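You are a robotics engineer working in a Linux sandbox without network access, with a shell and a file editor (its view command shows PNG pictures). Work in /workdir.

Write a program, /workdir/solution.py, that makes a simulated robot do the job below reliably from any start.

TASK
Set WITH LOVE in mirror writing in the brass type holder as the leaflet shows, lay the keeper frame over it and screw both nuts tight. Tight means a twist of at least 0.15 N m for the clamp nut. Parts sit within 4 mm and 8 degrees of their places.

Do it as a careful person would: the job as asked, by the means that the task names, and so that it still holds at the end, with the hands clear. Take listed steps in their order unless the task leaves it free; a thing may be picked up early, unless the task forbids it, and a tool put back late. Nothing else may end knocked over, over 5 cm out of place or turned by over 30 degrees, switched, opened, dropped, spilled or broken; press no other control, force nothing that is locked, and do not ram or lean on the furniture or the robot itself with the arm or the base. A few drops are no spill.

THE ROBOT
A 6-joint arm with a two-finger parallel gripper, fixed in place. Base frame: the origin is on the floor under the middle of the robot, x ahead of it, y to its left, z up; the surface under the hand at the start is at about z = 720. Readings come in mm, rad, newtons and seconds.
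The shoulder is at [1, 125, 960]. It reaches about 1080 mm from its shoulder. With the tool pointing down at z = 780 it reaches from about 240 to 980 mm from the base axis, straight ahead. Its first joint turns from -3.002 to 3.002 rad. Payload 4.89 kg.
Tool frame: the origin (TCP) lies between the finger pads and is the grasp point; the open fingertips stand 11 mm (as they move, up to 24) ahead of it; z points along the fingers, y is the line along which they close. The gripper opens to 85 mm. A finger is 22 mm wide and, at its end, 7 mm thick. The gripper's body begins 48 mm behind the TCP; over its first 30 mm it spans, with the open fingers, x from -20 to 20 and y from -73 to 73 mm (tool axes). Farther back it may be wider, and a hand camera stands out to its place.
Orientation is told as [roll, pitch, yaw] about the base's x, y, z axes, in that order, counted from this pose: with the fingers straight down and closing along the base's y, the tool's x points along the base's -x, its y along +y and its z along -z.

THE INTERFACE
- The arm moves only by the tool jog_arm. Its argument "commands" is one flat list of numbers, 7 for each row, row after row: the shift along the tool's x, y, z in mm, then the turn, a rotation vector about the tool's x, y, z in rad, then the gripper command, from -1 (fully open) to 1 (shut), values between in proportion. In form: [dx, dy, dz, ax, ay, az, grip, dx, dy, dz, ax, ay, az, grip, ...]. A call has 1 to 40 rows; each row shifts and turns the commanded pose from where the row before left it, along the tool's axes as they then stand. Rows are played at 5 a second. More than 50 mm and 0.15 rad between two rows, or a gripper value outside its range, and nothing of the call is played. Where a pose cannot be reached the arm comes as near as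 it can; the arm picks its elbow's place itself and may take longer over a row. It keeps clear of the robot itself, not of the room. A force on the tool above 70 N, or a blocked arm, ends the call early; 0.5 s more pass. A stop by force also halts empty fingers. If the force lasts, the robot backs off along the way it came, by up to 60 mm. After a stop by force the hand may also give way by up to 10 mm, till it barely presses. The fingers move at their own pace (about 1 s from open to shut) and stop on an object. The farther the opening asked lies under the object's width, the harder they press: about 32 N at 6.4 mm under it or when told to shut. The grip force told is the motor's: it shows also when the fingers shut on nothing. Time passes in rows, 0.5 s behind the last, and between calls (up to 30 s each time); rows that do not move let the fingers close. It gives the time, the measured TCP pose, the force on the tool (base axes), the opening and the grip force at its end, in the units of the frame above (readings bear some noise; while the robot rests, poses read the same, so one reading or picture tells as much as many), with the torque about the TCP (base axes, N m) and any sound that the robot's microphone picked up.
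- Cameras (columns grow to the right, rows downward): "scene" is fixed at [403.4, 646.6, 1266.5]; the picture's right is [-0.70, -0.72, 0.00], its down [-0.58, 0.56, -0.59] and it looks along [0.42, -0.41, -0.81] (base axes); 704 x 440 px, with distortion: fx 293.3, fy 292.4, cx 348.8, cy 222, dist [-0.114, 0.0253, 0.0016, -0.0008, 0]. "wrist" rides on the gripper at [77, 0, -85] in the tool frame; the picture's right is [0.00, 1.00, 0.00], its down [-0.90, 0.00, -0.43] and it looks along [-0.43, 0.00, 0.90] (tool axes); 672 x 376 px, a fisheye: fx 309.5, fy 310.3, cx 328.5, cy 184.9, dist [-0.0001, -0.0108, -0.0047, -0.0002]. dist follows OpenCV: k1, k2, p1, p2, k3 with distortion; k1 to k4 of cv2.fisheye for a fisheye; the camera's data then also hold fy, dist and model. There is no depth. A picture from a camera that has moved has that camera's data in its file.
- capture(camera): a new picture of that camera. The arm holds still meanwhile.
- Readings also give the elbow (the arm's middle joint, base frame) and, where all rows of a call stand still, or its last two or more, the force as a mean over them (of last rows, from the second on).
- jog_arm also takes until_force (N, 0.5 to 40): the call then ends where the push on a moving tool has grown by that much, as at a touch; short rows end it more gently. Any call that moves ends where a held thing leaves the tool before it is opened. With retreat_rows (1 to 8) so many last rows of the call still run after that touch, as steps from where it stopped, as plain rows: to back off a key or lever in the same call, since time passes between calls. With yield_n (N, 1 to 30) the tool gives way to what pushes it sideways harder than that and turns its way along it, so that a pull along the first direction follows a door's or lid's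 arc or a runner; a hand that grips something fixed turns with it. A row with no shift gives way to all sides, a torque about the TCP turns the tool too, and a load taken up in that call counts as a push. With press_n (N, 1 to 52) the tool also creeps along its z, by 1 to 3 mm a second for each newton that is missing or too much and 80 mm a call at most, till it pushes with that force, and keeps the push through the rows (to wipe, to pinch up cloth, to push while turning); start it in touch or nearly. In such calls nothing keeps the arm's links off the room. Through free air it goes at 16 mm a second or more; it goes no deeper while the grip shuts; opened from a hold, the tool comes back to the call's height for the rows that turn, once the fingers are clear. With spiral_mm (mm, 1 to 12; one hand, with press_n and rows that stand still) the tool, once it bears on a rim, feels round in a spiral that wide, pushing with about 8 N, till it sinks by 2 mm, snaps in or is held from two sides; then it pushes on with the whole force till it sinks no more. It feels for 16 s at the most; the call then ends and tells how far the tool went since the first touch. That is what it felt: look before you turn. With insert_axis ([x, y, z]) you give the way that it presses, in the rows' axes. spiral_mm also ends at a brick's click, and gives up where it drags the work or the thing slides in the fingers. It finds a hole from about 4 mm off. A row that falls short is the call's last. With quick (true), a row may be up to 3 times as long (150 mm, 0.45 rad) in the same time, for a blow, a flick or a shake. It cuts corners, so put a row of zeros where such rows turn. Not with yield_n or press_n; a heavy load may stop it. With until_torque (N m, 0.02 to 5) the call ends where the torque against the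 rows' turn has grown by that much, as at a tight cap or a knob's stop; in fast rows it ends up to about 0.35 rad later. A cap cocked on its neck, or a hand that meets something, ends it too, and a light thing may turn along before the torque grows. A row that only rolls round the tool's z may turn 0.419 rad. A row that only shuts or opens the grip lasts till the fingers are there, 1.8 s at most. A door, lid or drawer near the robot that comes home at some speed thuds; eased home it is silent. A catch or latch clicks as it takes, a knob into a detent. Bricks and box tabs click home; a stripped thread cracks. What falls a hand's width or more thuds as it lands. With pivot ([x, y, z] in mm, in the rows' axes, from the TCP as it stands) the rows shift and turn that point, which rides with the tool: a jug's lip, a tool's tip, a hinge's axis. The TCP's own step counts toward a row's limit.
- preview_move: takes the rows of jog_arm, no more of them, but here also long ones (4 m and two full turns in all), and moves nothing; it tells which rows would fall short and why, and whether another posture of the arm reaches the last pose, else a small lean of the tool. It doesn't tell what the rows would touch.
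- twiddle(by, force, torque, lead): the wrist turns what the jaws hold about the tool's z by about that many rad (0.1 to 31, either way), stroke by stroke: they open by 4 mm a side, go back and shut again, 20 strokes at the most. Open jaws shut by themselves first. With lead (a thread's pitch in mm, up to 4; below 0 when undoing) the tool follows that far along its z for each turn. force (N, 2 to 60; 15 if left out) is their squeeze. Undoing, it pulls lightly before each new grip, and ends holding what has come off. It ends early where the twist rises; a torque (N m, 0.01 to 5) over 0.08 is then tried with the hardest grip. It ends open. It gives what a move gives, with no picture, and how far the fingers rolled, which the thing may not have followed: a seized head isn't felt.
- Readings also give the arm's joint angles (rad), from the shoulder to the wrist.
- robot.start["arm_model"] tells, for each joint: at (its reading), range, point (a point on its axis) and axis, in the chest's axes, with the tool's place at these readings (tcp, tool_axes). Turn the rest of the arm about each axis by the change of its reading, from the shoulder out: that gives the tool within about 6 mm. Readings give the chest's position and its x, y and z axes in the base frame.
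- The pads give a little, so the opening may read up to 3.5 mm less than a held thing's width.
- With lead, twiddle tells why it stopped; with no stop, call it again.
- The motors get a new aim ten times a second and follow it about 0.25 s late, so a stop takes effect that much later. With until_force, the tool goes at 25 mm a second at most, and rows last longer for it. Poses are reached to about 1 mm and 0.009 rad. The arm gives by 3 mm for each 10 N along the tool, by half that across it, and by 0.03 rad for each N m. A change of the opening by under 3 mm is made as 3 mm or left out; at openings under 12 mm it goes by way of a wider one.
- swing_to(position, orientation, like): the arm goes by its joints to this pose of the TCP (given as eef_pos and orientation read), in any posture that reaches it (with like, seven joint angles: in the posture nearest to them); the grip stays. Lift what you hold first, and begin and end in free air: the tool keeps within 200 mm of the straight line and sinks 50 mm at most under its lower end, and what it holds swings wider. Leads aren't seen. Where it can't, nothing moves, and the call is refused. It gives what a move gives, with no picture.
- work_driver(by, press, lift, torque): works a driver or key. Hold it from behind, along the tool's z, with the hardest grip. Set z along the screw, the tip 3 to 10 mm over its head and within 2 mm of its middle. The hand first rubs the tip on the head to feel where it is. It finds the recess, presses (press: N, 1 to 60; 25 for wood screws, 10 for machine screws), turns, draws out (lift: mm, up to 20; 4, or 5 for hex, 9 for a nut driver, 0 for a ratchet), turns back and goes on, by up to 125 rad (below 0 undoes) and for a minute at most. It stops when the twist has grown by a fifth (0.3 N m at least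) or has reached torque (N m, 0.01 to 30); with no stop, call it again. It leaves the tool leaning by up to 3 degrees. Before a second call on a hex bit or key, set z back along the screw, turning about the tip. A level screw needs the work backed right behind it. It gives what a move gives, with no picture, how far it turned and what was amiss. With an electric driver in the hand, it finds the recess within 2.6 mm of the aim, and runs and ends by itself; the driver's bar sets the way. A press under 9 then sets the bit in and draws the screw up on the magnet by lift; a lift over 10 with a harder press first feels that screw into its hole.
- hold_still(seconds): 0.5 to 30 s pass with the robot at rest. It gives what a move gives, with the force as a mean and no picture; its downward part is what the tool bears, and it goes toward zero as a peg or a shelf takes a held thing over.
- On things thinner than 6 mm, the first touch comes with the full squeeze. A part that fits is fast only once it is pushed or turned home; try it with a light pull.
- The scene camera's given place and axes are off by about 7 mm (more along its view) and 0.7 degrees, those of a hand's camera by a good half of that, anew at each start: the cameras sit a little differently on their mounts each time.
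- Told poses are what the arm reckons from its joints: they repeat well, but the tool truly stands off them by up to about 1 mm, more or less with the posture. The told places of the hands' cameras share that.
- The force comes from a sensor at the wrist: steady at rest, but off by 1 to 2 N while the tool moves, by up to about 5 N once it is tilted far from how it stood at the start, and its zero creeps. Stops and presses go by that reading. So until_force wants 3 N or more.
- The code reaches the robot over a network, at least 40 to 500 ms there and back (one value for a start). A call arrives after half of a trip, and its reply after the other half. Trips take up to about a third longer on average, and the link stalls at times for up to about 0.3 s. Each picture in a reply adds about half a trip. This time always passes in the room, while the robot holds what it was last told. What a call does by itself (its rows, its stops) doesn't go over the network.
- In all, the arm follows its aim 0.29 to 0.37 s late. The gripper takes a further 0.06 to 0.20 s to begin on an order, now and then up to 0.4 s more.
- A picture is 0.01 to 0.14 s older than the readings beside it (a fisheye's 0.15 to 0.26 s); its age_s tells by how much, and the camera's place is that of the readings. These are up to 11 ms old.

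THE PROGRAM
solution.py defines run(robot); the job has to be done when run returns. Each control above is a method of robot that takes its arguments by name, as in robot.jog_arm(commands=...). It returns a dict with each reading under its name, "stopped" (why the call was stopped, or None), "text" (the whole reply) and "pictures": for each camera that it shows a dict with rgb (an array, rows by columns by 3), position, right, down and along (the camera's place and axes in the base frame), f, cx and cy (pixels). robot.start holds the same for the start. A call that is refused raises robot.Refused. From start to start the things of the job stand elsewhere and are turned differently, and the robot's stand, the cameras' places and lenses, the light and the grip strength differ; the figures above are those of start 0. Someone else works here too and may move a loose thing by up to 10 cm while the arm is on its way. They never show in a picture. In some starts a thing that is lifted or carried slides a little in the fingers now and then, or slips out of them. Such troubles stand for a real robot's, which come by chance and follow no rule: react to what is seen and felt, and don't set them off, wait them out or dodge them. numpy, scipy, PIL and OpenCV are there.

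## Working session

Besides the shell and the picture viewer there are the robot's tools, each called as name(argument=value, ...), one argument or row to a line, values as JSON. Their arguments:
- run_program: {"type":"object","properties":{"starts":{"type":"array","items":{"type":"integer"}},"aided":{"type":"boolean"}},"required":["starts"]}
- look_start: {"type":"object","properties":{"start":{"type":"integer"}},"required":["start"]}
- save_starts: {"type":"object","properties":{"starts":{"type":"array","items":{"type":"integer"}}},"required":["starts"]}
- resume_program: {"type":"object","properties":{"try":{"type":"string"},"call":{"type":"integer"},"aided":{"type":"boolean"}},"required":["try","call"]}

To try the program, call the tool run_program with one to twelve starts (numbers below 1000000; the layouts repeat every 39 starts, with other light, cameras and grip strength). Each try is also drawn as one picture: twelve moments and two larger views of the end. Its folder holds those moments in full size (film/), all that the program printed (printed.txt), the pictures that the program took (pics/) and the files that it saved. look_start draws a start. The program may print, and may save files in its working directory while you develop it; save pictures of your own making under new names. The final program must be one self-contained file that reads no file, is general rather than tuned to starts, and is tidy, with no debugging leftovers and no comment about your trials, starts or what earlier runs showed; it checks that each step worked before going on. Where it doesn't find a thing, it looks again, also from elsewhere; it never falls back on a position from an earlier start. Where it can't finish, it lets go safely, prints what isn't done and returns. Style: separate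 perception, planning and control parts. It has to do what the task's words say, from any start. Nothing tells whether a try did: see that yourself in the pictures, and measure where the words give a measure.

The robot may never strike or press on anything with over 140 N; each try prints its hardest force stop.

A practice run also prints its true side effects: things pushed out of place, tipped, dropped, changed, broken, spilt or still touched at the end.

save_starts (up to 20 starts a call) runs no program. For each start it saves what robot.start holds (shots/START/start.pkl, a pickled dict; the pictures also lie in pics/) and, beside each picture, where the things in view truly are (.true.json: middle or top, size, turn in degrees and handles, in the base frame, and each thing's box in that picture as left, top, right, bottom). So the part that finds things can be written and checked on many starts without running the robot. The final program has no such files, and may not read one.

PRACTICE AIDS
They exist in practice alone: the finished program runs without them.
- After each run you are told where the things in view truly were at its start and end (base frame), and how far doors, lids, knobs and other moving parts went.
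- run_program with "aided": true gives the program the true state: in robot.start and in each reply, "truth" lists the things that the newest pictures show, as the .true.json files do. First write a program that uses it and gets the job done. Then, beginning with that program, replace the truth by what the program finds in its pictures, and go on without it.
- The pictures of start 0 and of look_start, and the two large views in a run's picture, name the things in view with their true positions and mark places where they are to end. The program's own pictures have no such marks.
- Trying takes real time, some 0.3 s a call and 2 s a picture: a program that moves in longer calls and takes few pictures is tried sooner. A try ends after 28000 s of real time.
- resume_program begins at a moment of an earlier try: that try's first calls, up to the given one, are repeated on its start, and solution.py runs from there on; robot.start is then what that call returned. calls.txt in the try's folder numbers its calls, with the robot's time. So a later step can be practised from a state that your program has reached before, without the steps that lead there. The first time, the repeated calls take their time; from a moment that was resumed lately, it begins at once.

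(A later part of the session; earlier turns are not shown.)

```bash
cd /workdir; cat > tab.py <<'E'
import json,pickle,numpy as np,sys
def truth(s):
    T={}
    for c in('scene','wrist'):
        for t in json.load(open(f'shots/{s}/pics/000_{c}.true.json'))['things']:
            T[(t['name'],tuple(t['centre']))]=t
    return list(T.values())
if __name__=='__main__':
  for s in map(int,sys.argv[1:]):
    T=truth(s)
    d=pickle.load(open(f'shots/{s}/start.pkl','rb'))
    b=[t for t in T if t['name']=='keeper frame'][0]
    a=np.radians(b['yaw']);R=np.array([[np.cos(a),np.sin(a)],[-np.sin(a),np.cos(a)]])
    c=np.array(b['centre'][:2])-R.T@[0,100]
    print('S',s,'board',c.round(),b['yaw'],'kz',b['foot_top_z'])
    o=''
    for t in T:
        if t is b or t['name'] in('type kit board','clamp nut','type holder'): continue
        p=R@(np.array(t['centre'][:2])-c)
        n=t['name'].replace('letter ','').replace(' slug','').replace('clamp ','').replace('type ','').replace(' frame','').replace('spacer','_')
        if n in 'kn' and t['tilt']==0 and abs(t['yaw']-b['yaw'])<2: continue
        o+=' %s(%d,%d,%d%s%s)'%(n,p[0],p[1],(t['yaw']-b['yaw']+180)%360-180,' T%d'%t['tilt'] if t['tilt'] else '', ' z%d'%(t['foot_top_z'][0]-b['foot_top_z'][0]+20) if t['foot_top_z'][0]-b['foot_top_z'][0]!=-10 else '')
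    print(o)
E
python3 tab.py $(seq 0 38)
```

```text
S 0 board [604. 534.] -45.0 kz [740.0, 745.0]
 w(-70,-134,137) i(152,-141,-147) t(28,-184,13 z0) h(-210,-182,-83 T90 z0) _(260,-40,56) l(17,-61,-129) o(-159,-151,98) v(81,-182,-149 z0) e(-110,-129,-1)
S 1 board [569. 428.] -45.0 kz [740.0, 745.0]
 w(6,-124,-9) i(212,-40,-138) t(-33,-98,147) h(98,-79,124) _(271,-150,-46) l(-192,-153,-117) o(-223,-31,-53) v(230,-139,-166) e(17,-175,174 z0)
S 2 board [534. 534.] -45.0 kz [740.0, 745.0]
 w(-46,-102,117) i(-41,-146,161) t(177,-94,-177) h(6,-142,-136) _(257,-38,102) l(-246,-88,-102) o(-181,-139,74) v(313,-82,6 z0) e(7,-77,26)
S 3 board [604. 463.] -45.0 kz [740.0, 745.0]
 w(67,-107,69) i(-79,-148,-57) t(0,-100,-96) h(-232,-84,2) _(202,-182,97 z0) l(-234,-177,25 z0) o(-273,-122,-62) v(284,-18,-146) e(-36,-130,160)
S 4 board [710. 498.] -45.0 kz [740.0, 745.0]
 w(200,-40,108) i(12,-183,-87 z0) t(101,-175,-170 z0) h(9,-64,99) _(118,-98,-13) l(-149,-143,160) o(-236,-55,-27) v(249,-135,83) e(-74,-105,19)
S 5 board [746. 534.] -45.0 kz [740.0, 745.0]
 w(28,-92,-167) i(127,-189,9 T102 z-4) t(72,-92,-52) h(-291,-21,-24) _(205,-95,-44) l(-72,-158,141) o(-156,-146,29) v(132,-32,-87) e(-47,-81,155)
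S 6 board [710. 428.] -45.0 kz [740.0, 745.0]
 w(211,-172,-143 T24 z-1) i(33,-131,82) t(-166,-136,-138) h(-318,-54,-105 z0) _(271,-20,150) l(-199,-32,67) o(-55,-63,-105) v(203,-126,-160) e(318,-78,156 z0)
S 7 board [675. 463.] -45.0 kz [740.0, 745.0]
 w(-1,-78,154) i(168,-157,-93) t(-161,-158,-135) h(27,-134,-123) _(240,-141,-134) l(-159,-90,105) o(-289,-20,45) v(-40,-182,36 T90 z0) e(-72,-182,23 z0)
S 8 board [746. 463.] -45.0 kz [740.0, 745.0]
 w(42,-92,25) i(283,-115,-11) t(-186,-129,-170) h(-165,-64,72) _(-62,-155,-139) l(-217,-29,-19) o(-149,-131,175) v(111,-128,74) e(19,-146,3)
S 9 board [498. 498.] -45.0 kz [740.0, 745.0]
 w(87,-106,71) i(38,-144,12) t(81,-149,-103) h(-121,-187,118 T90 z0) _(278,-81,-80) l(-200,-172,102 z0) o(12,-88,-152) v(220,-178,130 z0) e(-6,-177,62 z0)
S 10 board [640. 498.] -45.0 kz [740.0, 745.0]
 w(3,-136,-134) i(276,-111,172) t(-138,-150,91) h(-79,-158,-51) _(-71,-67,140) l(-233,-140,-68) o(-283,-83,-179) v(-84,-111,68) e(155,-187,84 T90 z0)
S 11 board [534. 534.] -45.0 kz [740.0, 745.0]
 w(-113,-105,-63) i(312,-69,36 z0) t(-35,-171,-96 z0) h(-183,-148,12) _(310,-29,151 z0) l(2,-97,118) o(-60,-105,5) v(145,-137,141) e(82,-150,113)
S 12 board [640. 428.] -45.0 kz [740.0, 745.0]
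 w(94,-62,101) i(-23,-180,91 T90 z0) t(106,-145,-17) h(-79,-83,-3) _(159,-85,-66) l(-157,-136,135) o(-277,-142,-52) v(24,-155,-94) e(238,-124,107)
S 13 board [710. 498.] -45.0 kz [740.0, 745.0]
 w(115,-146,99) i(45,-182,100 z0) t(106,-90,-129) h(-316,-25,93 z0) _(224,-123,20) l(-166,-172,168 T32 z-1) o(-8,-99,126) v(313,-145,-64 T27 z-1) e(219,-175,-77 z0)
S 14 board [675. 392.] -45.0 kz [740.0, 745.0]
 w(14,-107,-12) i(292,-73,-64) t(127,-171,-86 z0) h(-46,-83,164) _(0,-64,38) l(-198,-187,-84 T90 z0) o(-24,-181,135 z0) v(186,-79,97) e(207,-139,-49)
S 15 board [675. 534.] -45.0 kz [740.0, 745.0]
 w(214,-101,-53) i(-79,-136,-44) t(-246,-20,-136) h(-124,-184,-142 z0) _(160,-182,104 z0) l(-7,-78,-66) o(-313,-30,-23 z0) v(140,-135,-133) e(261,-23,149)
S 16 board [710. 428.] -45.0 kz [740.0, 745.0]
 w(16,-68,134) i(-65,-105,178) t(142,-136,141) h(-319,-62,33 z0) _(270,-55,-19) l(-15,-155,168) o(-241,-38,-61) v(62,-154,-90) e(61,-76,19)
S 17 board [604. 392.] -45.0 kz [740.0, 745.0]
 w(242,-98,-87) i(2,-85,96) t(149,-49,81) h(-210,-185,83 T90 z0) _(287,-53,127) l(-240,-127,94) o(-132,-179,139 z0) v(65,-153,-141) e(192,-105,-63)
S 18 board [604. 463.] -45.0 kz [740.0, 745.0]
 w(-12,-180,48 T90 z0) i(103,-94,-57) t(-22,-96,-68) h(115,-143,-36) _(184,-139,-113) l(-79,-94,11) o(-321,-81,-100 T102 z-4) v(288,-144,-173) e(288,-66,-153)
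S 19 board [533. 463.] -45.0 kz [740.0, 745.0]
 w(312,-66,45 T25 z-1) i(100,-79,-118) t(-94,-178,-155 z0) h(-53,-109,164) _(33,-141,145) l(-32,-66,-122) o(-228,-146,-109) v(184,-110,35) e(12,-181,-139 z0)
S 20 board [604. 463.] -45.0 kz [740.0, 745.0]
 w(270,-58,54) i(243,-124,123) t(81,-114,-5) h(-65,-78,67) _(-16,-177,-164 z0) l(-42,-137,172) o(-258,-109,36) v(21,-158,153) e(210,-25,150)
S 21 board [569. 569.] -45.0 kz [740.0, 745.0]
 w(241,-173,150 T23 z-1) i(-114,-133,42) t(-249,-80,-12) h(-329,-122,83 T102 z-4) _(142,-137,-53) l(-72,-86,96) o(-6,-141,152) v(96,-72,50) e(51,-129,74)
S 22 board [569. 428.] -45.0 kz [740.0, 745.0]
 w(296,-43,30) i(140,-54,-92) t(21,-135,-78) h(27,-97,-69) _(84,-64,91) l(-144,-67,-17) o(-156,-140,16) v(-81,-104,-167) e(192,-119,130)
S 23 board [604. 463.] -45.0 kz [740.0, 745.0]
 w(-17,-122,132) i(-21,-69,-170) t(-241,-182,-91 T90 z0) h(-106,-175,20 T28 z0) _(219,-64,131) l(13,-175,155 z0) o(-324,-135,75 T102 z-4) v(126,-139,-56) e(86,-88,48)
S 24 board [639. 499.] -45.0 kz [740.0, 745.0]
 w(-88,-101,-93) i(313,-129,4 T90 z0) t(-45,-180,77 z0) h(74,-119,-85) _(92,-78,20) l(-11,-58,-102) o(-283,-94,171) v(311,-89,-7 z0) e(154,-36,118)
S 25 board [639. 569.] -45.0 kz [740.0, 745.0]
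 w(36,-83,-132) i(63,-147,-41) t(0,-134,127) h(-159,-119,-173) _(154,-84,145) l(-139,-60,-38) o(-288,-89,-51) v(194,-64,-99) e(90,-93,116)
S 26 board [534. 463.] -45.0 kz [740.0, 745.0]
 w(157,-50,10) i(-72,-144,98) t(-320,-35,-6 T90 z0) h(119,-93,90) _(190,-131,-143) l(-253,-83,160) o(-318,-94,178 z0) v(239,-49,-10) e(-15,-178,-94 T90 z0)
S 27 board [710. 498.] -45.0 kz [740.0, 745.0]
 w(-56,-154,61) i(-49,-79,-77) t(-176,-134,115) h(-289,-126,-179) l(62,-141,35) o(-93,-86,135) v(135,-59,81) e(-4,-90,7)
S 28 board [533. 463.] -45.0 kz [740.0, 745.0]
 w(216,-30,109) i(84,-151,-155) t(-96,-174,-173 T28 z0) h(-295,-109,118) _(156,-129,111) l(-309,-20,-177 z0) o(-54,-176,-42 z0) v(275,-49,-25) e(129,-60,-76)
S 29 board [746. 534.] -45.0 kz [740.0, 745.0]
 w(-22,-153,-71) i(85,-152,-49) t(130,-139,23) h(-265,-61,-57) _(13,-70,151) l(-260,-129,-31) o(-77,-148,46) v(-32,-58,95) e(-173,-181,-97 z0)
S 30 board [604. 463.] -45.0 kz [740.0, 745.0]
 w(219,-56,20) i(60,-151,36) t(28,-71,-117) h(-177,-179,-88 z0) _(-39,-86,2) l(-318,-141,-149 z0) o(6,-136,-78) v(150,-100,167) e(259,-125,-151)
S 31 board [569. 569.] -45.0 kz [740.0, 745.0]
 w(-97,-188,80 T90 z0) i(44,-66,-135) t(-239,-147,-135) h(-140,-89,-31) _(118,-61,26) l(-250,-20,0) o(-317,-70,-7 T90 z0) v(-55,-115,36) e(84,-114,2)
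S 32 board [604. 463.] -45.0 kz [740.0, 745.0]
 w(188,-180,76 z0) i(127,-174,-174 z0) t(-18,-184,-101 z0) h(-317,-47,-98 z0) _(67,-177,-54 T90 z0) l(-58,-78,-83) o(-140,-187,79 T90 z0) v(323,-91,34 T90 z0) e(-53,-140,127)
S 33 board [604. 392.] -45.0 kz [740.0, 745.0]
 w(-108,-67,-141) i(118,-172,-89 T90 z0) t(-229,-139,-50) h(-153,-60,-147) _(80,-175,42 z0) l(-48,-90,9) o(-282,-71,66) v(51,-77,-137) e(331,-115,70 T102 z-4)
S 34 board [675. 463.] -45.0 kz [740.0, 745.0]
 w(328,-119,-171 T90 z0) i(170,-167,-105 z0) t(-297,-46,-143) h(-76,-72,170) _(60,-140,-175) l(-29,-81,24) o(-157,-176,-108 T90 z0) v(109,-182,116 z0) e(-44,-134,35)
S 35 board [569. 569.] -45.0 kz [740.0, 745.0]
 w(129,-126,-37) i(-16,-152,-68) t(-222,-181,-94 T90 z0) h(-69,-175,-28 T29 z0) _(85,-80,2) l(41,-110,-77) o(-200,-25,-82) v(-65,-84,82) e(280,-78,-129)
S 36 board [639. 499.] -45.0 kz [740.0, 745.0]
 w(252,-141,-99) i(46,-184,-174 z0) t(-111,-129,-108) h(26,-83,-87) _(168,-134,43) l(82,-59,107) o(-240,-100,27) v(-29,-180,-97 z0) e(-89,-173,71 z0)
S 37 board [675. 534.] -45.0 kz [740.0, 745.0]
 w(253,-184,109 T90 z0) i(65,-143,17) t(-261,-89,-130) h(-17,-177,-124 z0) _(156,-42,-151) l(-180,-177,-139 T90 z0) o(-318,-22,-136 z0) v(-102,-73,41) e(275,-91,-15)
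S 38 board [639. 428.] -45.0 kz [740.0, 745.0]
 w(299,-127,-177) i(259,-115,-43) t(-292,-85,-153) h(-97,-95,138) l(-225,-42,-9) o(-252,-136,-124) v(83,-143,8) e(-9,-97,-13)
```

```bash
cd /workdir; python3 -c "
import cv2,numpy as np
im=cv2.imread('shots/0/pics/000_scene.png')
cv2.imwrite('v.png',cv2.resize(im[90:440,0:460],None,fx=3.2,fy=3.2,interpolation=cv2.INTER_CUBIC))
print(cv2.__version__,np.__version__)
import scipy;print(scipy.__version__)
"
```

```text
4.12.0 2.3.5
1.16.1
```

View /workdir/v.png

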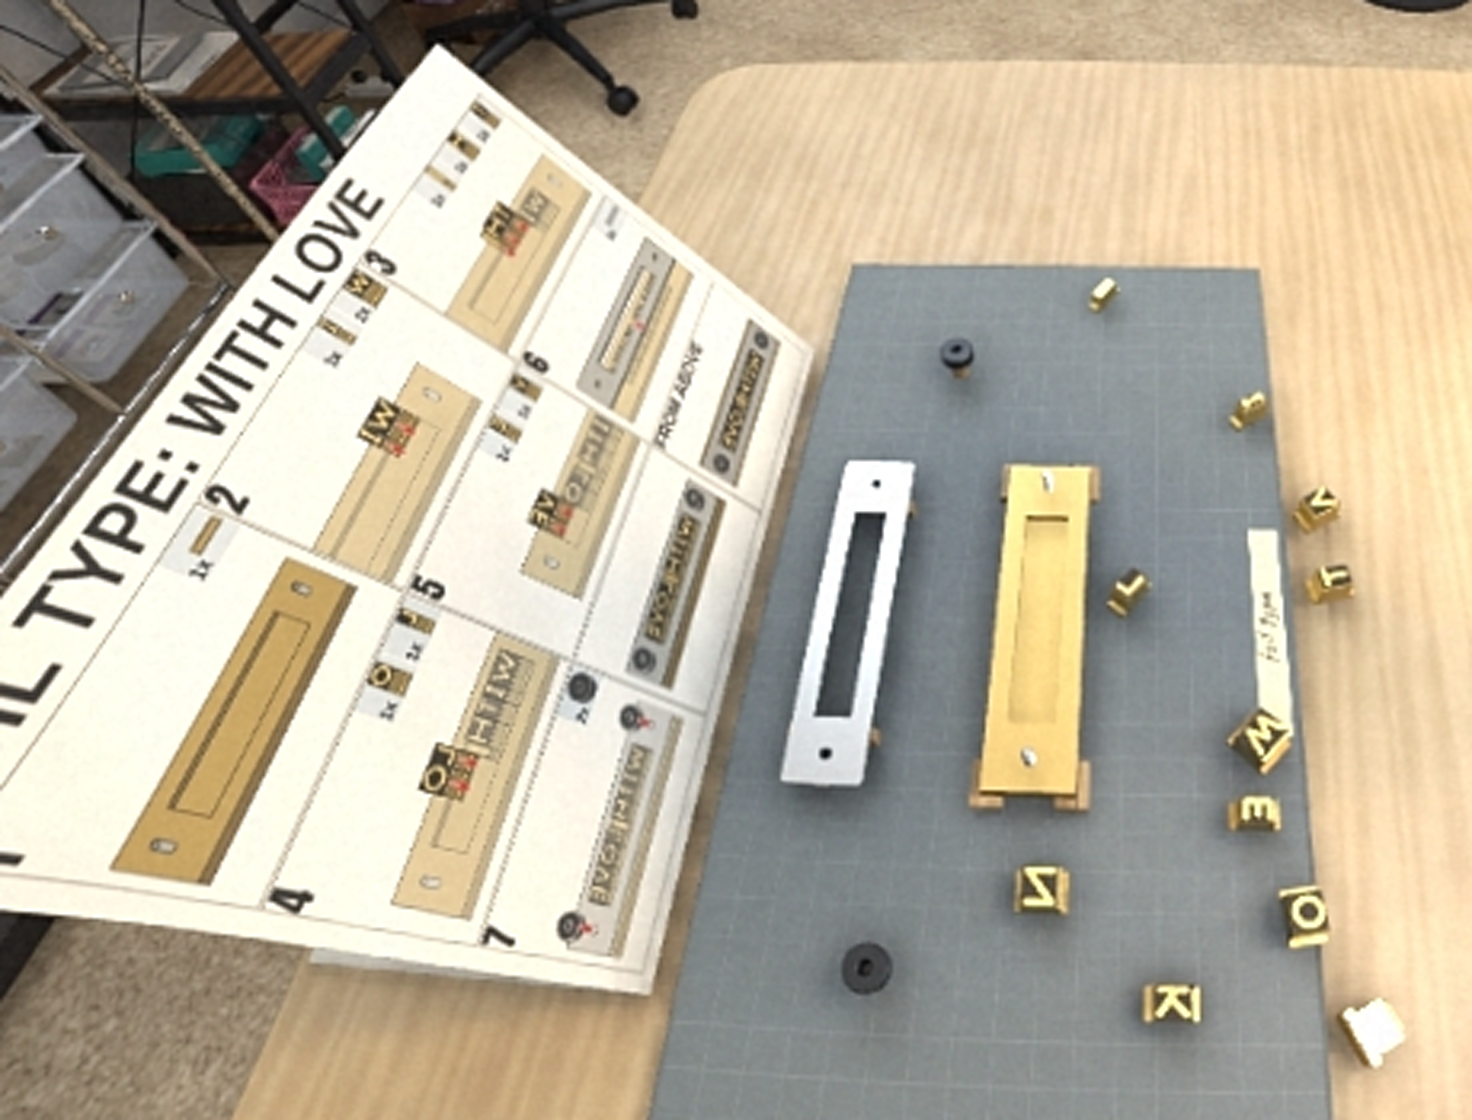

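```bash
cd /workdir; mkdir -p dev; cat > dev/base.py <<'E'
import numpy as np, cv2, pickle
from scipy.spatial.transform import Rotation as Rot
R0=np.diag([-1.,1,-1])
def tool_R(o): return Rot.from_euler('xyz',o).as_matrix()@R0
def down(yaw,pitch=0.):
    return Rot.from_euler('z',yaw).as_matrix()@Rot.from_euler('y',pitch).as_matrix()@R0
class Arm:
    def __init__(s,robot):
        s.r=robot; s.last=robot.start; s.g=-1.
    @property
    def p(s): return np.array(s.last['eef_pos'],float)
    @property
    def R(s): return tool_R(s.last['orientation'])
    def rows(s,way,step=45.,ang=0.14):
        p,R=s.p,s.R; out=[]
        for P,Q in way:
            rv=Rot.from_matrix(R.T@Q).as_rotvec()
            n=int(max(1,np.ceil(np.linalg.norm(P-p)/step),np.ceil(np.linalg.norm(rv)/ang)))
            d=(P-p)/n
            for i in range(n):
                out.append(list(R.T@d)+list(rv/n)+[s.g])
                R=R@Rot.from_rotvec(rv/n).as_matrix()
            p=np.array(P,float)
        return out
    def play(s,rows,**k):
        for i in range(0,len(rows),40):
            s.last=s.r.jog_arm(commands=[float(x) for r in rows[i:i+40] for x in r],**k)
            if s.last['stopped']: print('stopped',s.last['stopped']);break
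        return s.last
    def go(s,P,Q,**k):
        return s.play(s.rows([(np.array(P,float),Q)],k.pop('step',45.)),**k)
    def look(s,target,yaw,pitch,dist):
        Q=down(yaw,pitch)
        cam=np.array(target,float)-dist*Q@np.array([-.431,0,.902])
        s.go(cam-Q@np.array([77,0,-85.]),Q)
        return s.r.capture(camera='wrist')
E
cat dev/base.py > solution.py; cat >> solution.py <<'E'
def run(robot):
    a=Arm(robot)
    c=np.array([604.5,534,0]); ex=np.array([.7071,-.7071,0]); ey=np.array([.7071,.7071,0])
    B=lambda x,y,z: c+x*ex+y*ey+[0,0,z]
    r=a.go(a.p+[0,0,5],a.R); print(r['text'],r.keys(),r['pictures'].keys())
    Y=np.pi/4
    r=a.look(B(0,-40,730),Y,0.445,380); print(r['text'],r.keys())
    for x in(-130,0,130):
        a.look(B(x,270,850),Y,-0.35,230)
    a.look(B(0,-10,745),Y,0.0,190)
    a.look(B(0,100,745),Y,0.0,190)
    a.look(B(-190,60,750),Y,0.0,165)
    a.look(B(-111,-129,745),Y,0.0,170)
    a.look(B(-210,-182,735),Y,0.0,175)
    print(a.last['text'])
E
```

```text
(no output)
```

run_program(
  starts=[0],
  aided=true,
)

```text
start 0: the program ran to its end; ended at 21 s after 19 calls; force stops 0; side effects: none; picture: runs/004_start0/film.png
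truly, at the start (base frame, mm): letter w slug middle [460.0, 489.0, 741.0], turned 92.0 degrees; letter i slug middle [612.0, 326.0, 741.0], turned 168.0 degrees; letter t slug middle [494.0, 383.0, 731.0], turned -32.0 degrees; letter h slug middle [327.0, 554.0, 728.0], turned -128.0 degrees; spacer slug middle [760.0, 322.0, 738.0], turned 11.0 degrees; letter l slug middle [573.0, 478.0, 741.0], turned -174.0 degrees; letter o slug middle [385.0, 540.0, 741.0], turned 53.0 degrees; letter v slug middle [533.0, 348.0, 731.0], turned 166.0 degrees; letter e slug middle [435.0, 521.0, 741.0], turned -46.0 degrees; keeper frame middle [675.0, 605.0, 742.0], turned -45.0 degrees; clamp nut middle [513.0, 711.0, 749.0], turned -45.0 degrees; clamp nut middle [781.0, 442.0, 749.0], turned -45.0 degrees; type holder middle [598.0, 527.0, 745.0], turned -45.0 degrees; type kit board middle [605.0, 534.0, 733.0], turned -45.0 degrees; letter n slug middle [484.0, 626.0, 741.0], turned -45.0 degrees; letter k slug middle [403.0, 615.0, 741.0], turned -45.0 degrees
truly, at the end (base frame, mm): letter w slug middle [460.0, 489.0, 741.0], turned 92.0 degrees; letter i slug middle [612.0, 326.0, 741.0], turned 168.0 degrees; letter t slug middle [494.0, 383.0, 731.0], turned -32.0 degrees; letter h slug middle [327.0, 554.0, 728.0], turned -128.0 degrees; spacer slug middle [760.0, 322.0, 738.0], turned 11.0 degrees; letter l slug middle [573.0, 478.0, 741.0], turned -174.0 degrees; letter o slug middle [385.0, 540.0, 741.0], turned 53.0 degrees; letter v slug middle [533.0, 348.0, 731.0], turned 166.0 degrees; letter e slug middle [435.0, 521.0, 741.0], turned -46.0 degrees; keeper frame middle [675.0, 605.0, 742.0], turned -45.0 degrees; clamp nut middle [513.0, 711.0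, 749.0], turned -45.0 degrees; clamp nut middle [781.0, 442.0, 749.0], turned -45.0 degrees; letter k slug middle [403.0, 615.0, 741.0], turned -45.0 degrees; letter n slug middle [484.0, 626.0, 741.0], turned -45.0 degrees; type holder middle [598.0, 527.0, 745.0], turned -45.0 degrees; type kit board middle [605.0, 534.0, 733.0], turned -45.0 degrees
t: 0.9
eef_pos: [483.5, 350.2, 1081.8]
orientation: [0.0, 0.0, 0.0]
ft_force: [0.1, 0.0, 0.0]
moment: [0.0, -0.01, -0.03]
grip_width: 85.1
gripper_force: 0.0
joint angles: [0.445, 0.106, 0.0, 1.614, 1.723, 1.571, 0.445]
elbow: [98.2, 25.9, 1383.0]
joints allow a turn about the tool's z of: [2.618, -3.491]
chest position: [-0.1, -0.1, 960.2]
chest axes: [[1.0, 0.0, 0.0], [0.0, 1.0, 0.0], [0.0, 0.0, 1.0]] dict_keys(['stopped', 'text', 't', 'eef_pos', 'orientation', 'ft_force', 'moment', 'grip_width', 'gripper_force', 'joint angles', 'elbow', "joints allow a turn about the tool's z of", 'chest position', 'chest axes', 'truth', 'pictures']) dict_keys([])
taken dict_keys(['stopped', 'text', 'taken', 'truth', 'pictures'])
t: 20.8
eef_pos: [328.5, 556.0, 808.0]
orientation: [-0.003, 0.003, 0.787]
ft_force: [0.4, 0.1, 0.5]
moment: [-0.02, 0.03, 0.01]
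grip_width: 85.1
gripper_force: 0.0
joint angles: [0.904, 0.548, 0.0, 1.789, 2.334, 1.574, 0.115]
elbow: [192.1, 178.1, 1323.0]
joints allow a turn about the tool's z of: [2.793, -3.142]
chest position: [-0.1, -0.1, 960.2]
chest axes: [[1.0, 0.0001, 0.0], [-0.0001, 1.0, 0.0], [0.0, 0.0, 1.0]]
```

```bash
cd /workdir; ls -R runs/004_start0; cat runs/004_start0/calls.txt | cut -c1-200; cat > dev/mont.py <<'E'
import cv2,sys,numpy as np
out=sys.argv[1]; cols=int(sys.argv[2]); sc=float(sys.argv[3])
ims=[cv2.resize(cv2.imread(f),None,fx=sc,fy=sc,interpolation=cv2.INTER_CUBIC) for f in sys.argv[4:]]
H=max(i.shape[0] for i in ims);W=max(i.shape[1] for i in ims)
rows=(len(ims)+cols-1)//cols
M=np.zeros((rows*H,cols*W,3),np.uint8)
for k,i in enumerate(ims): M[k//cols*H:k//cols*H+i.shape[0],k%cols*W:k%cols*W+i.shape[1]]=i
cv2.imwrite(out,M)
E
```

```text
runs/004_start0:
calls.txt
film
film.png
pics
printed.txt
solution.py

runs/004_start0/film:
00_0s.png
01_0s.png
02_6s.png
03_6s.png
04_6s.png
05_13s.png
06_13s.png
07_19s.png
08_19s.png
09_19s.png
10_21s.png
11_21s.png

runs/004_start0/pics:
000_scene.json
000_scene.png
000_wrist.json
000_wrist.png
003_wrist.json
003_wrist.png
006_wrist.json
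006_wrist.png
008_wrist.json
008_wrist.png
010_wrist.json
010_wrist.png
013_wrist.json
013_wrist.png
015_wrist.json
015_wrist.png
017_wrist.json
017_wrist.png
020_wrist.json
020_wrist.png
022_wrist.json
022_wrist.png
1 0.9 s jog_arm
2 3.5 s jog_arm
3 3.6 s capture
4 5.8 s jog_arm
5 5.9 s capture
6 8.2 s jog_arm
7 8.3 s capture
8 9.8 s jog_arm
9 9.9 s capture
10 13.0 s jog_arm
11 13.2 s capture
12 14.6 s jog_arm
13 14.8 s capture
14 16.8 s jog_arm
15 17.0 s capture
16 18.9 s jog_arm
17 19.1 s capture
18 20.8 s jog_arm
19 21.0 s capture
```

```bash
cd /workdir; P=runs/004_start0/pics; python3 dev/mont.py v.png 1 2.2 $P/003_wrist.png;  python3 dev/mont.py v2.png 1 2 $P/006_wrist.png $P/008_wrist.png $P/010_wrist.png; python3 dev/mont.py v3.png 1 2 $P/013_wrist.png $P/015_wrist.png;python3 dev/mont.py v4.png 1 2 $P/017_wrist.png $P/020_wrist.png $P/022_wrist.png
```

```text
(no output)
```

View /workdir/v.png

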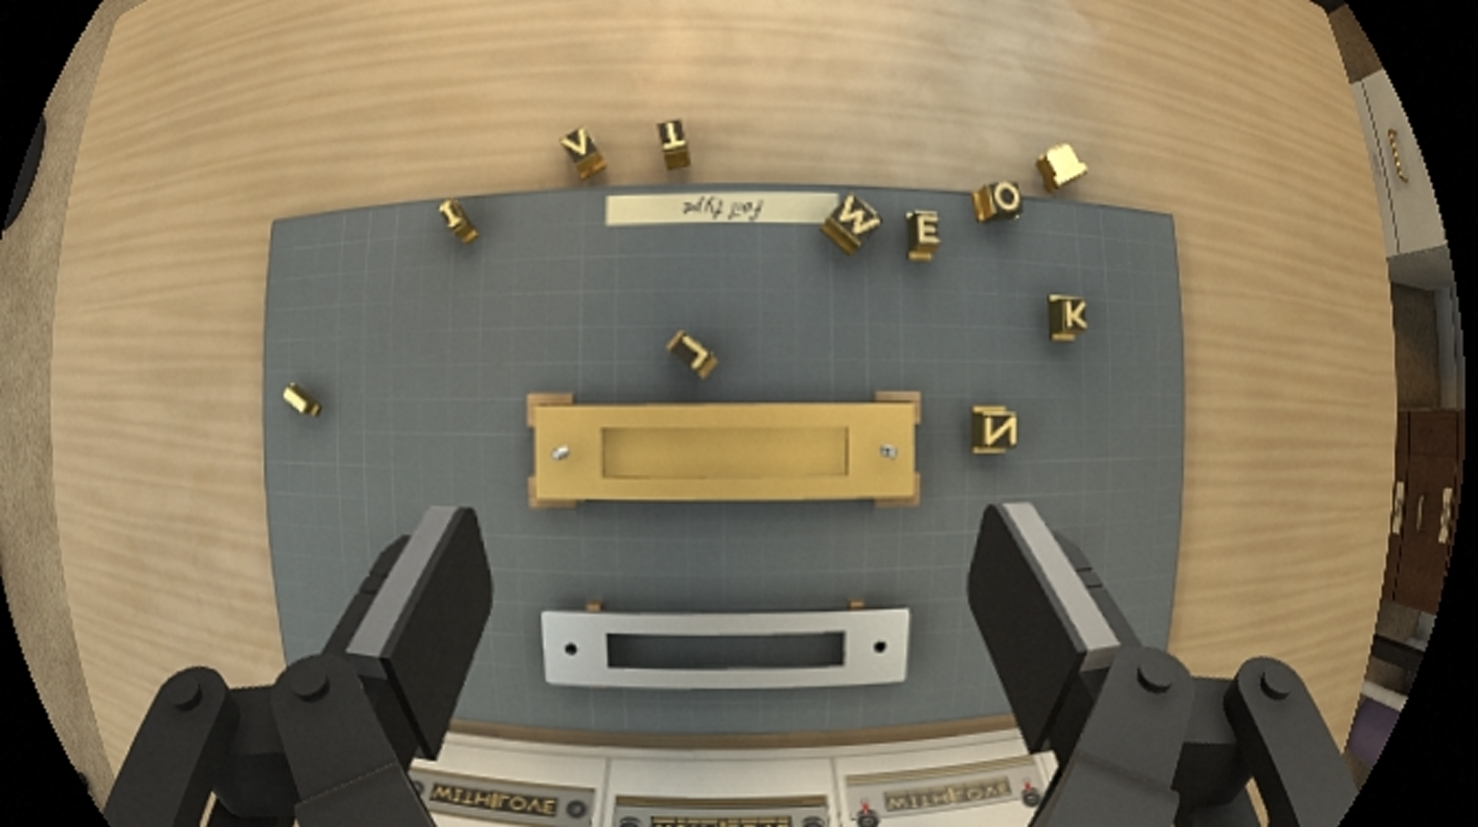

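View /workdir/v2.png

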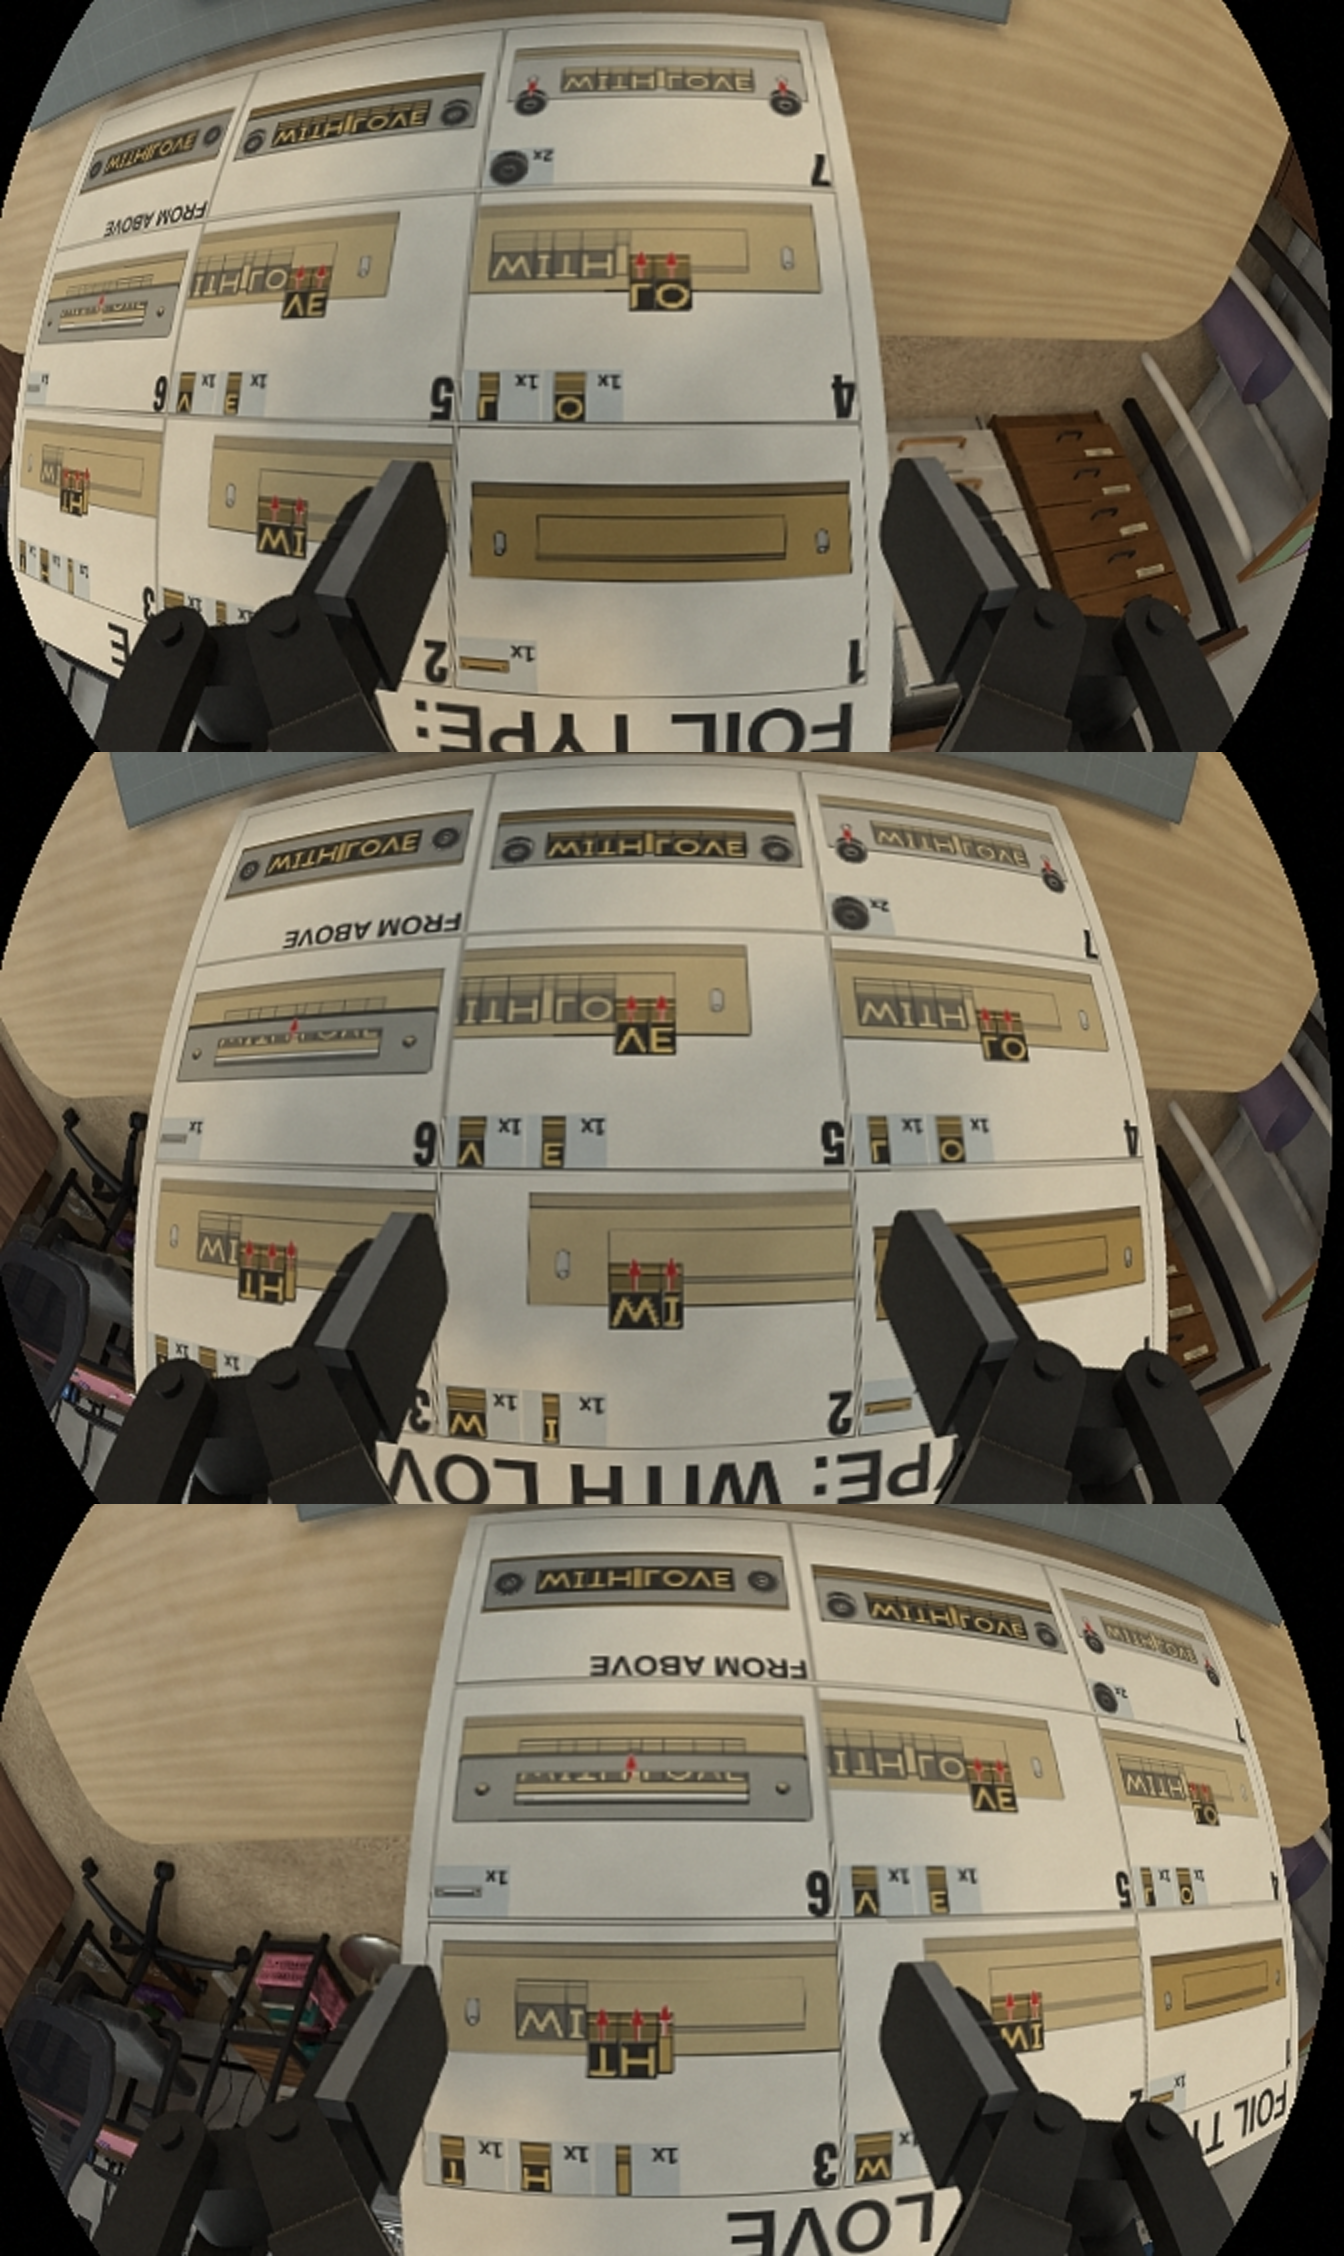

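View /workdir/v3.png

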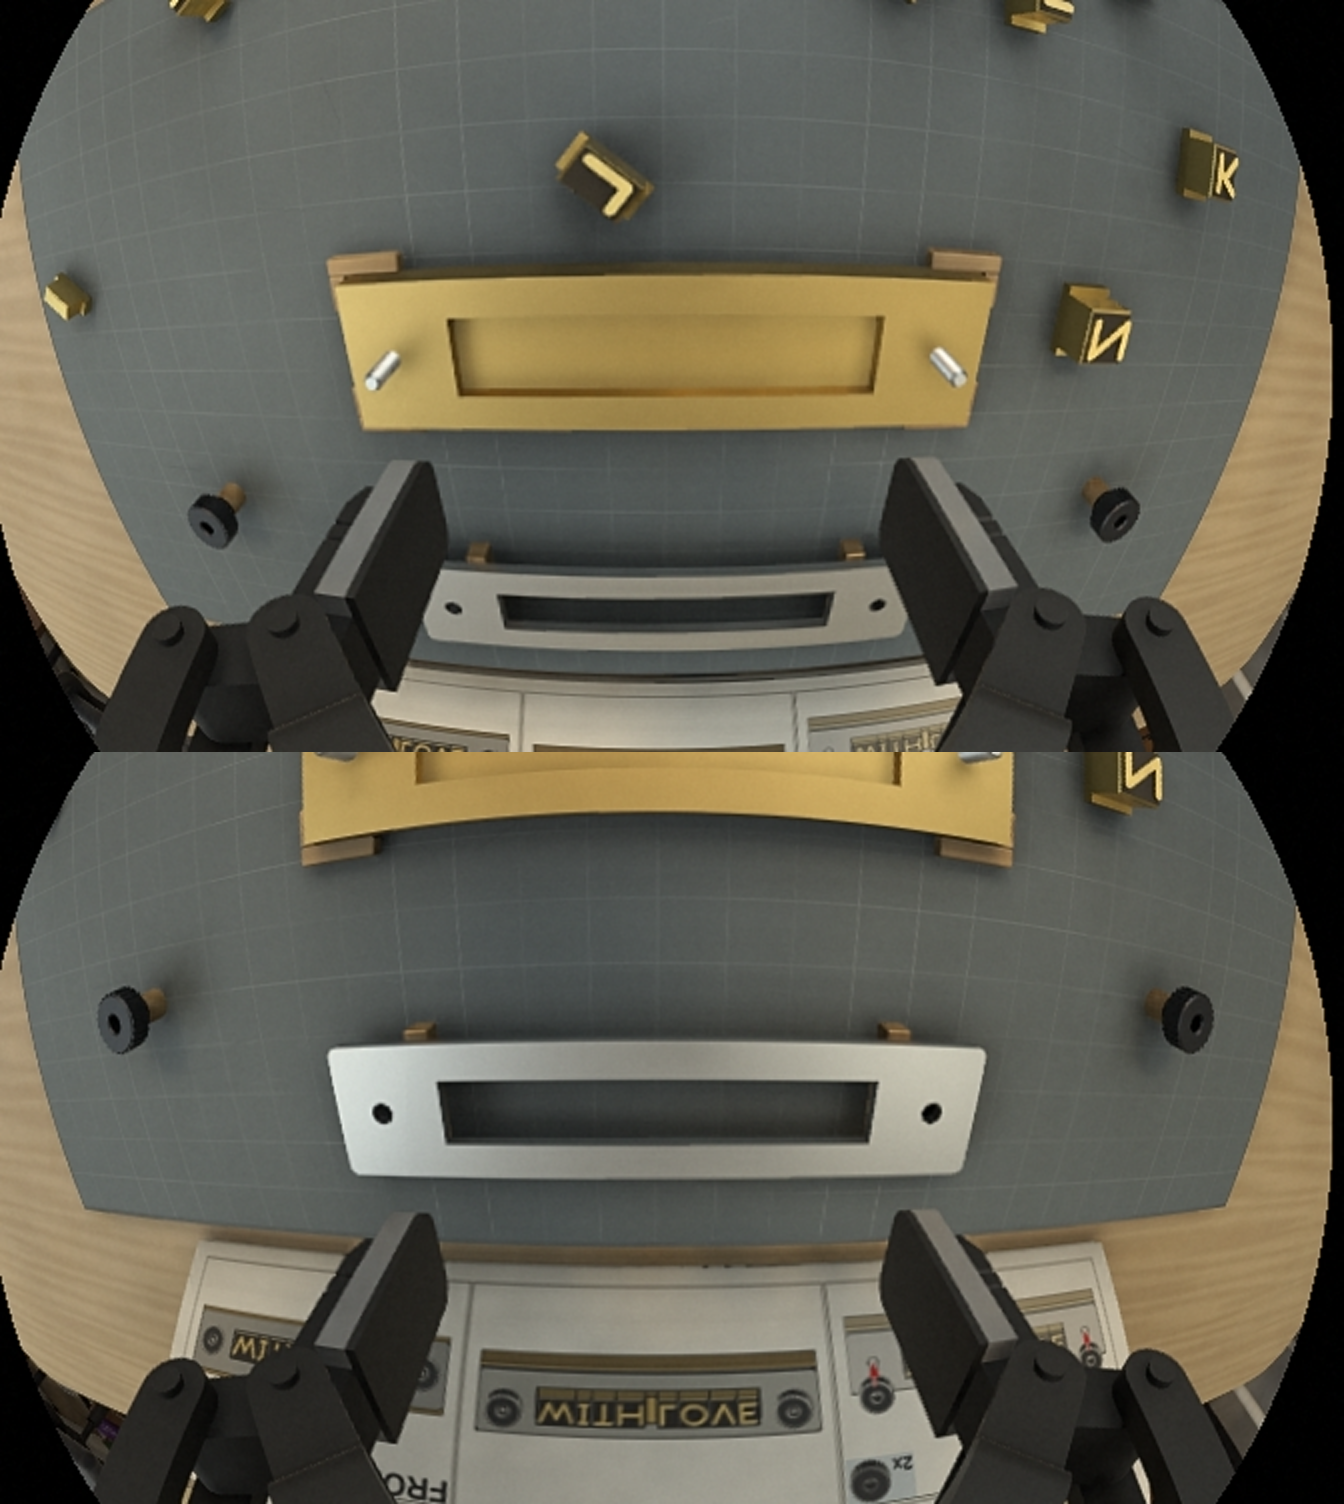

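View /workdir/v4.png

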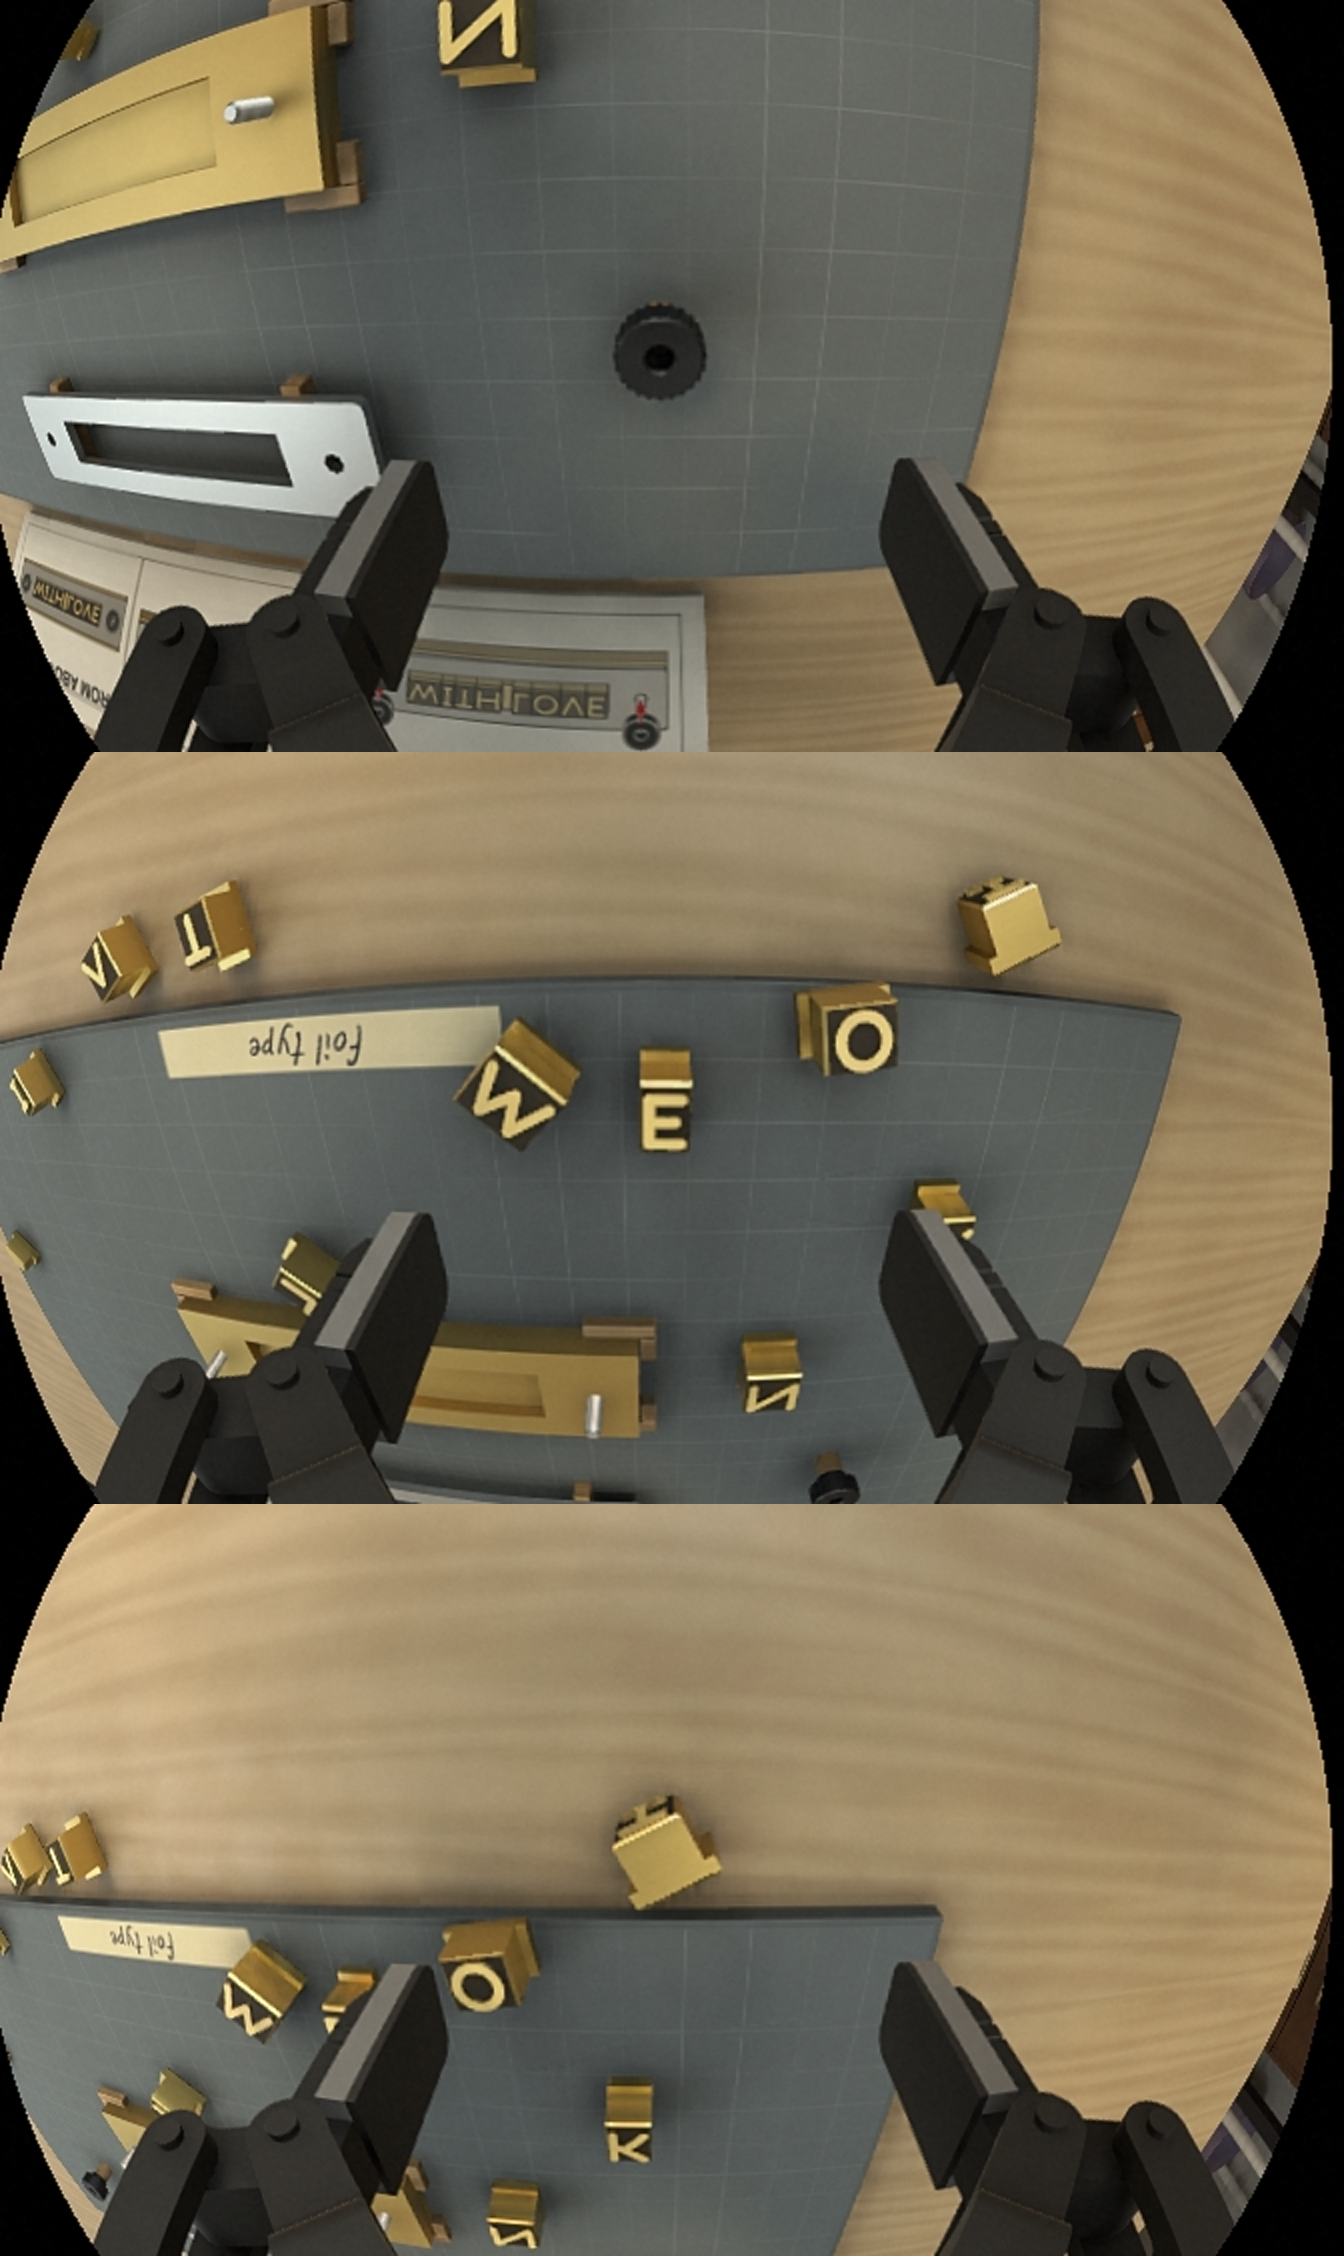

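```bash
cd /workdir; python3 dev/mont.py v.png 4 0.7 $(for s in $(seq 2 21); do echo shots/$s/pics/000_wrist.png; done); python3 dev/mont.py v2.png 4 0.66 $(for s in $(seq 22 37); do echo shots/$s/pics/000_scene.png; done)
```

```text
(no output)
```

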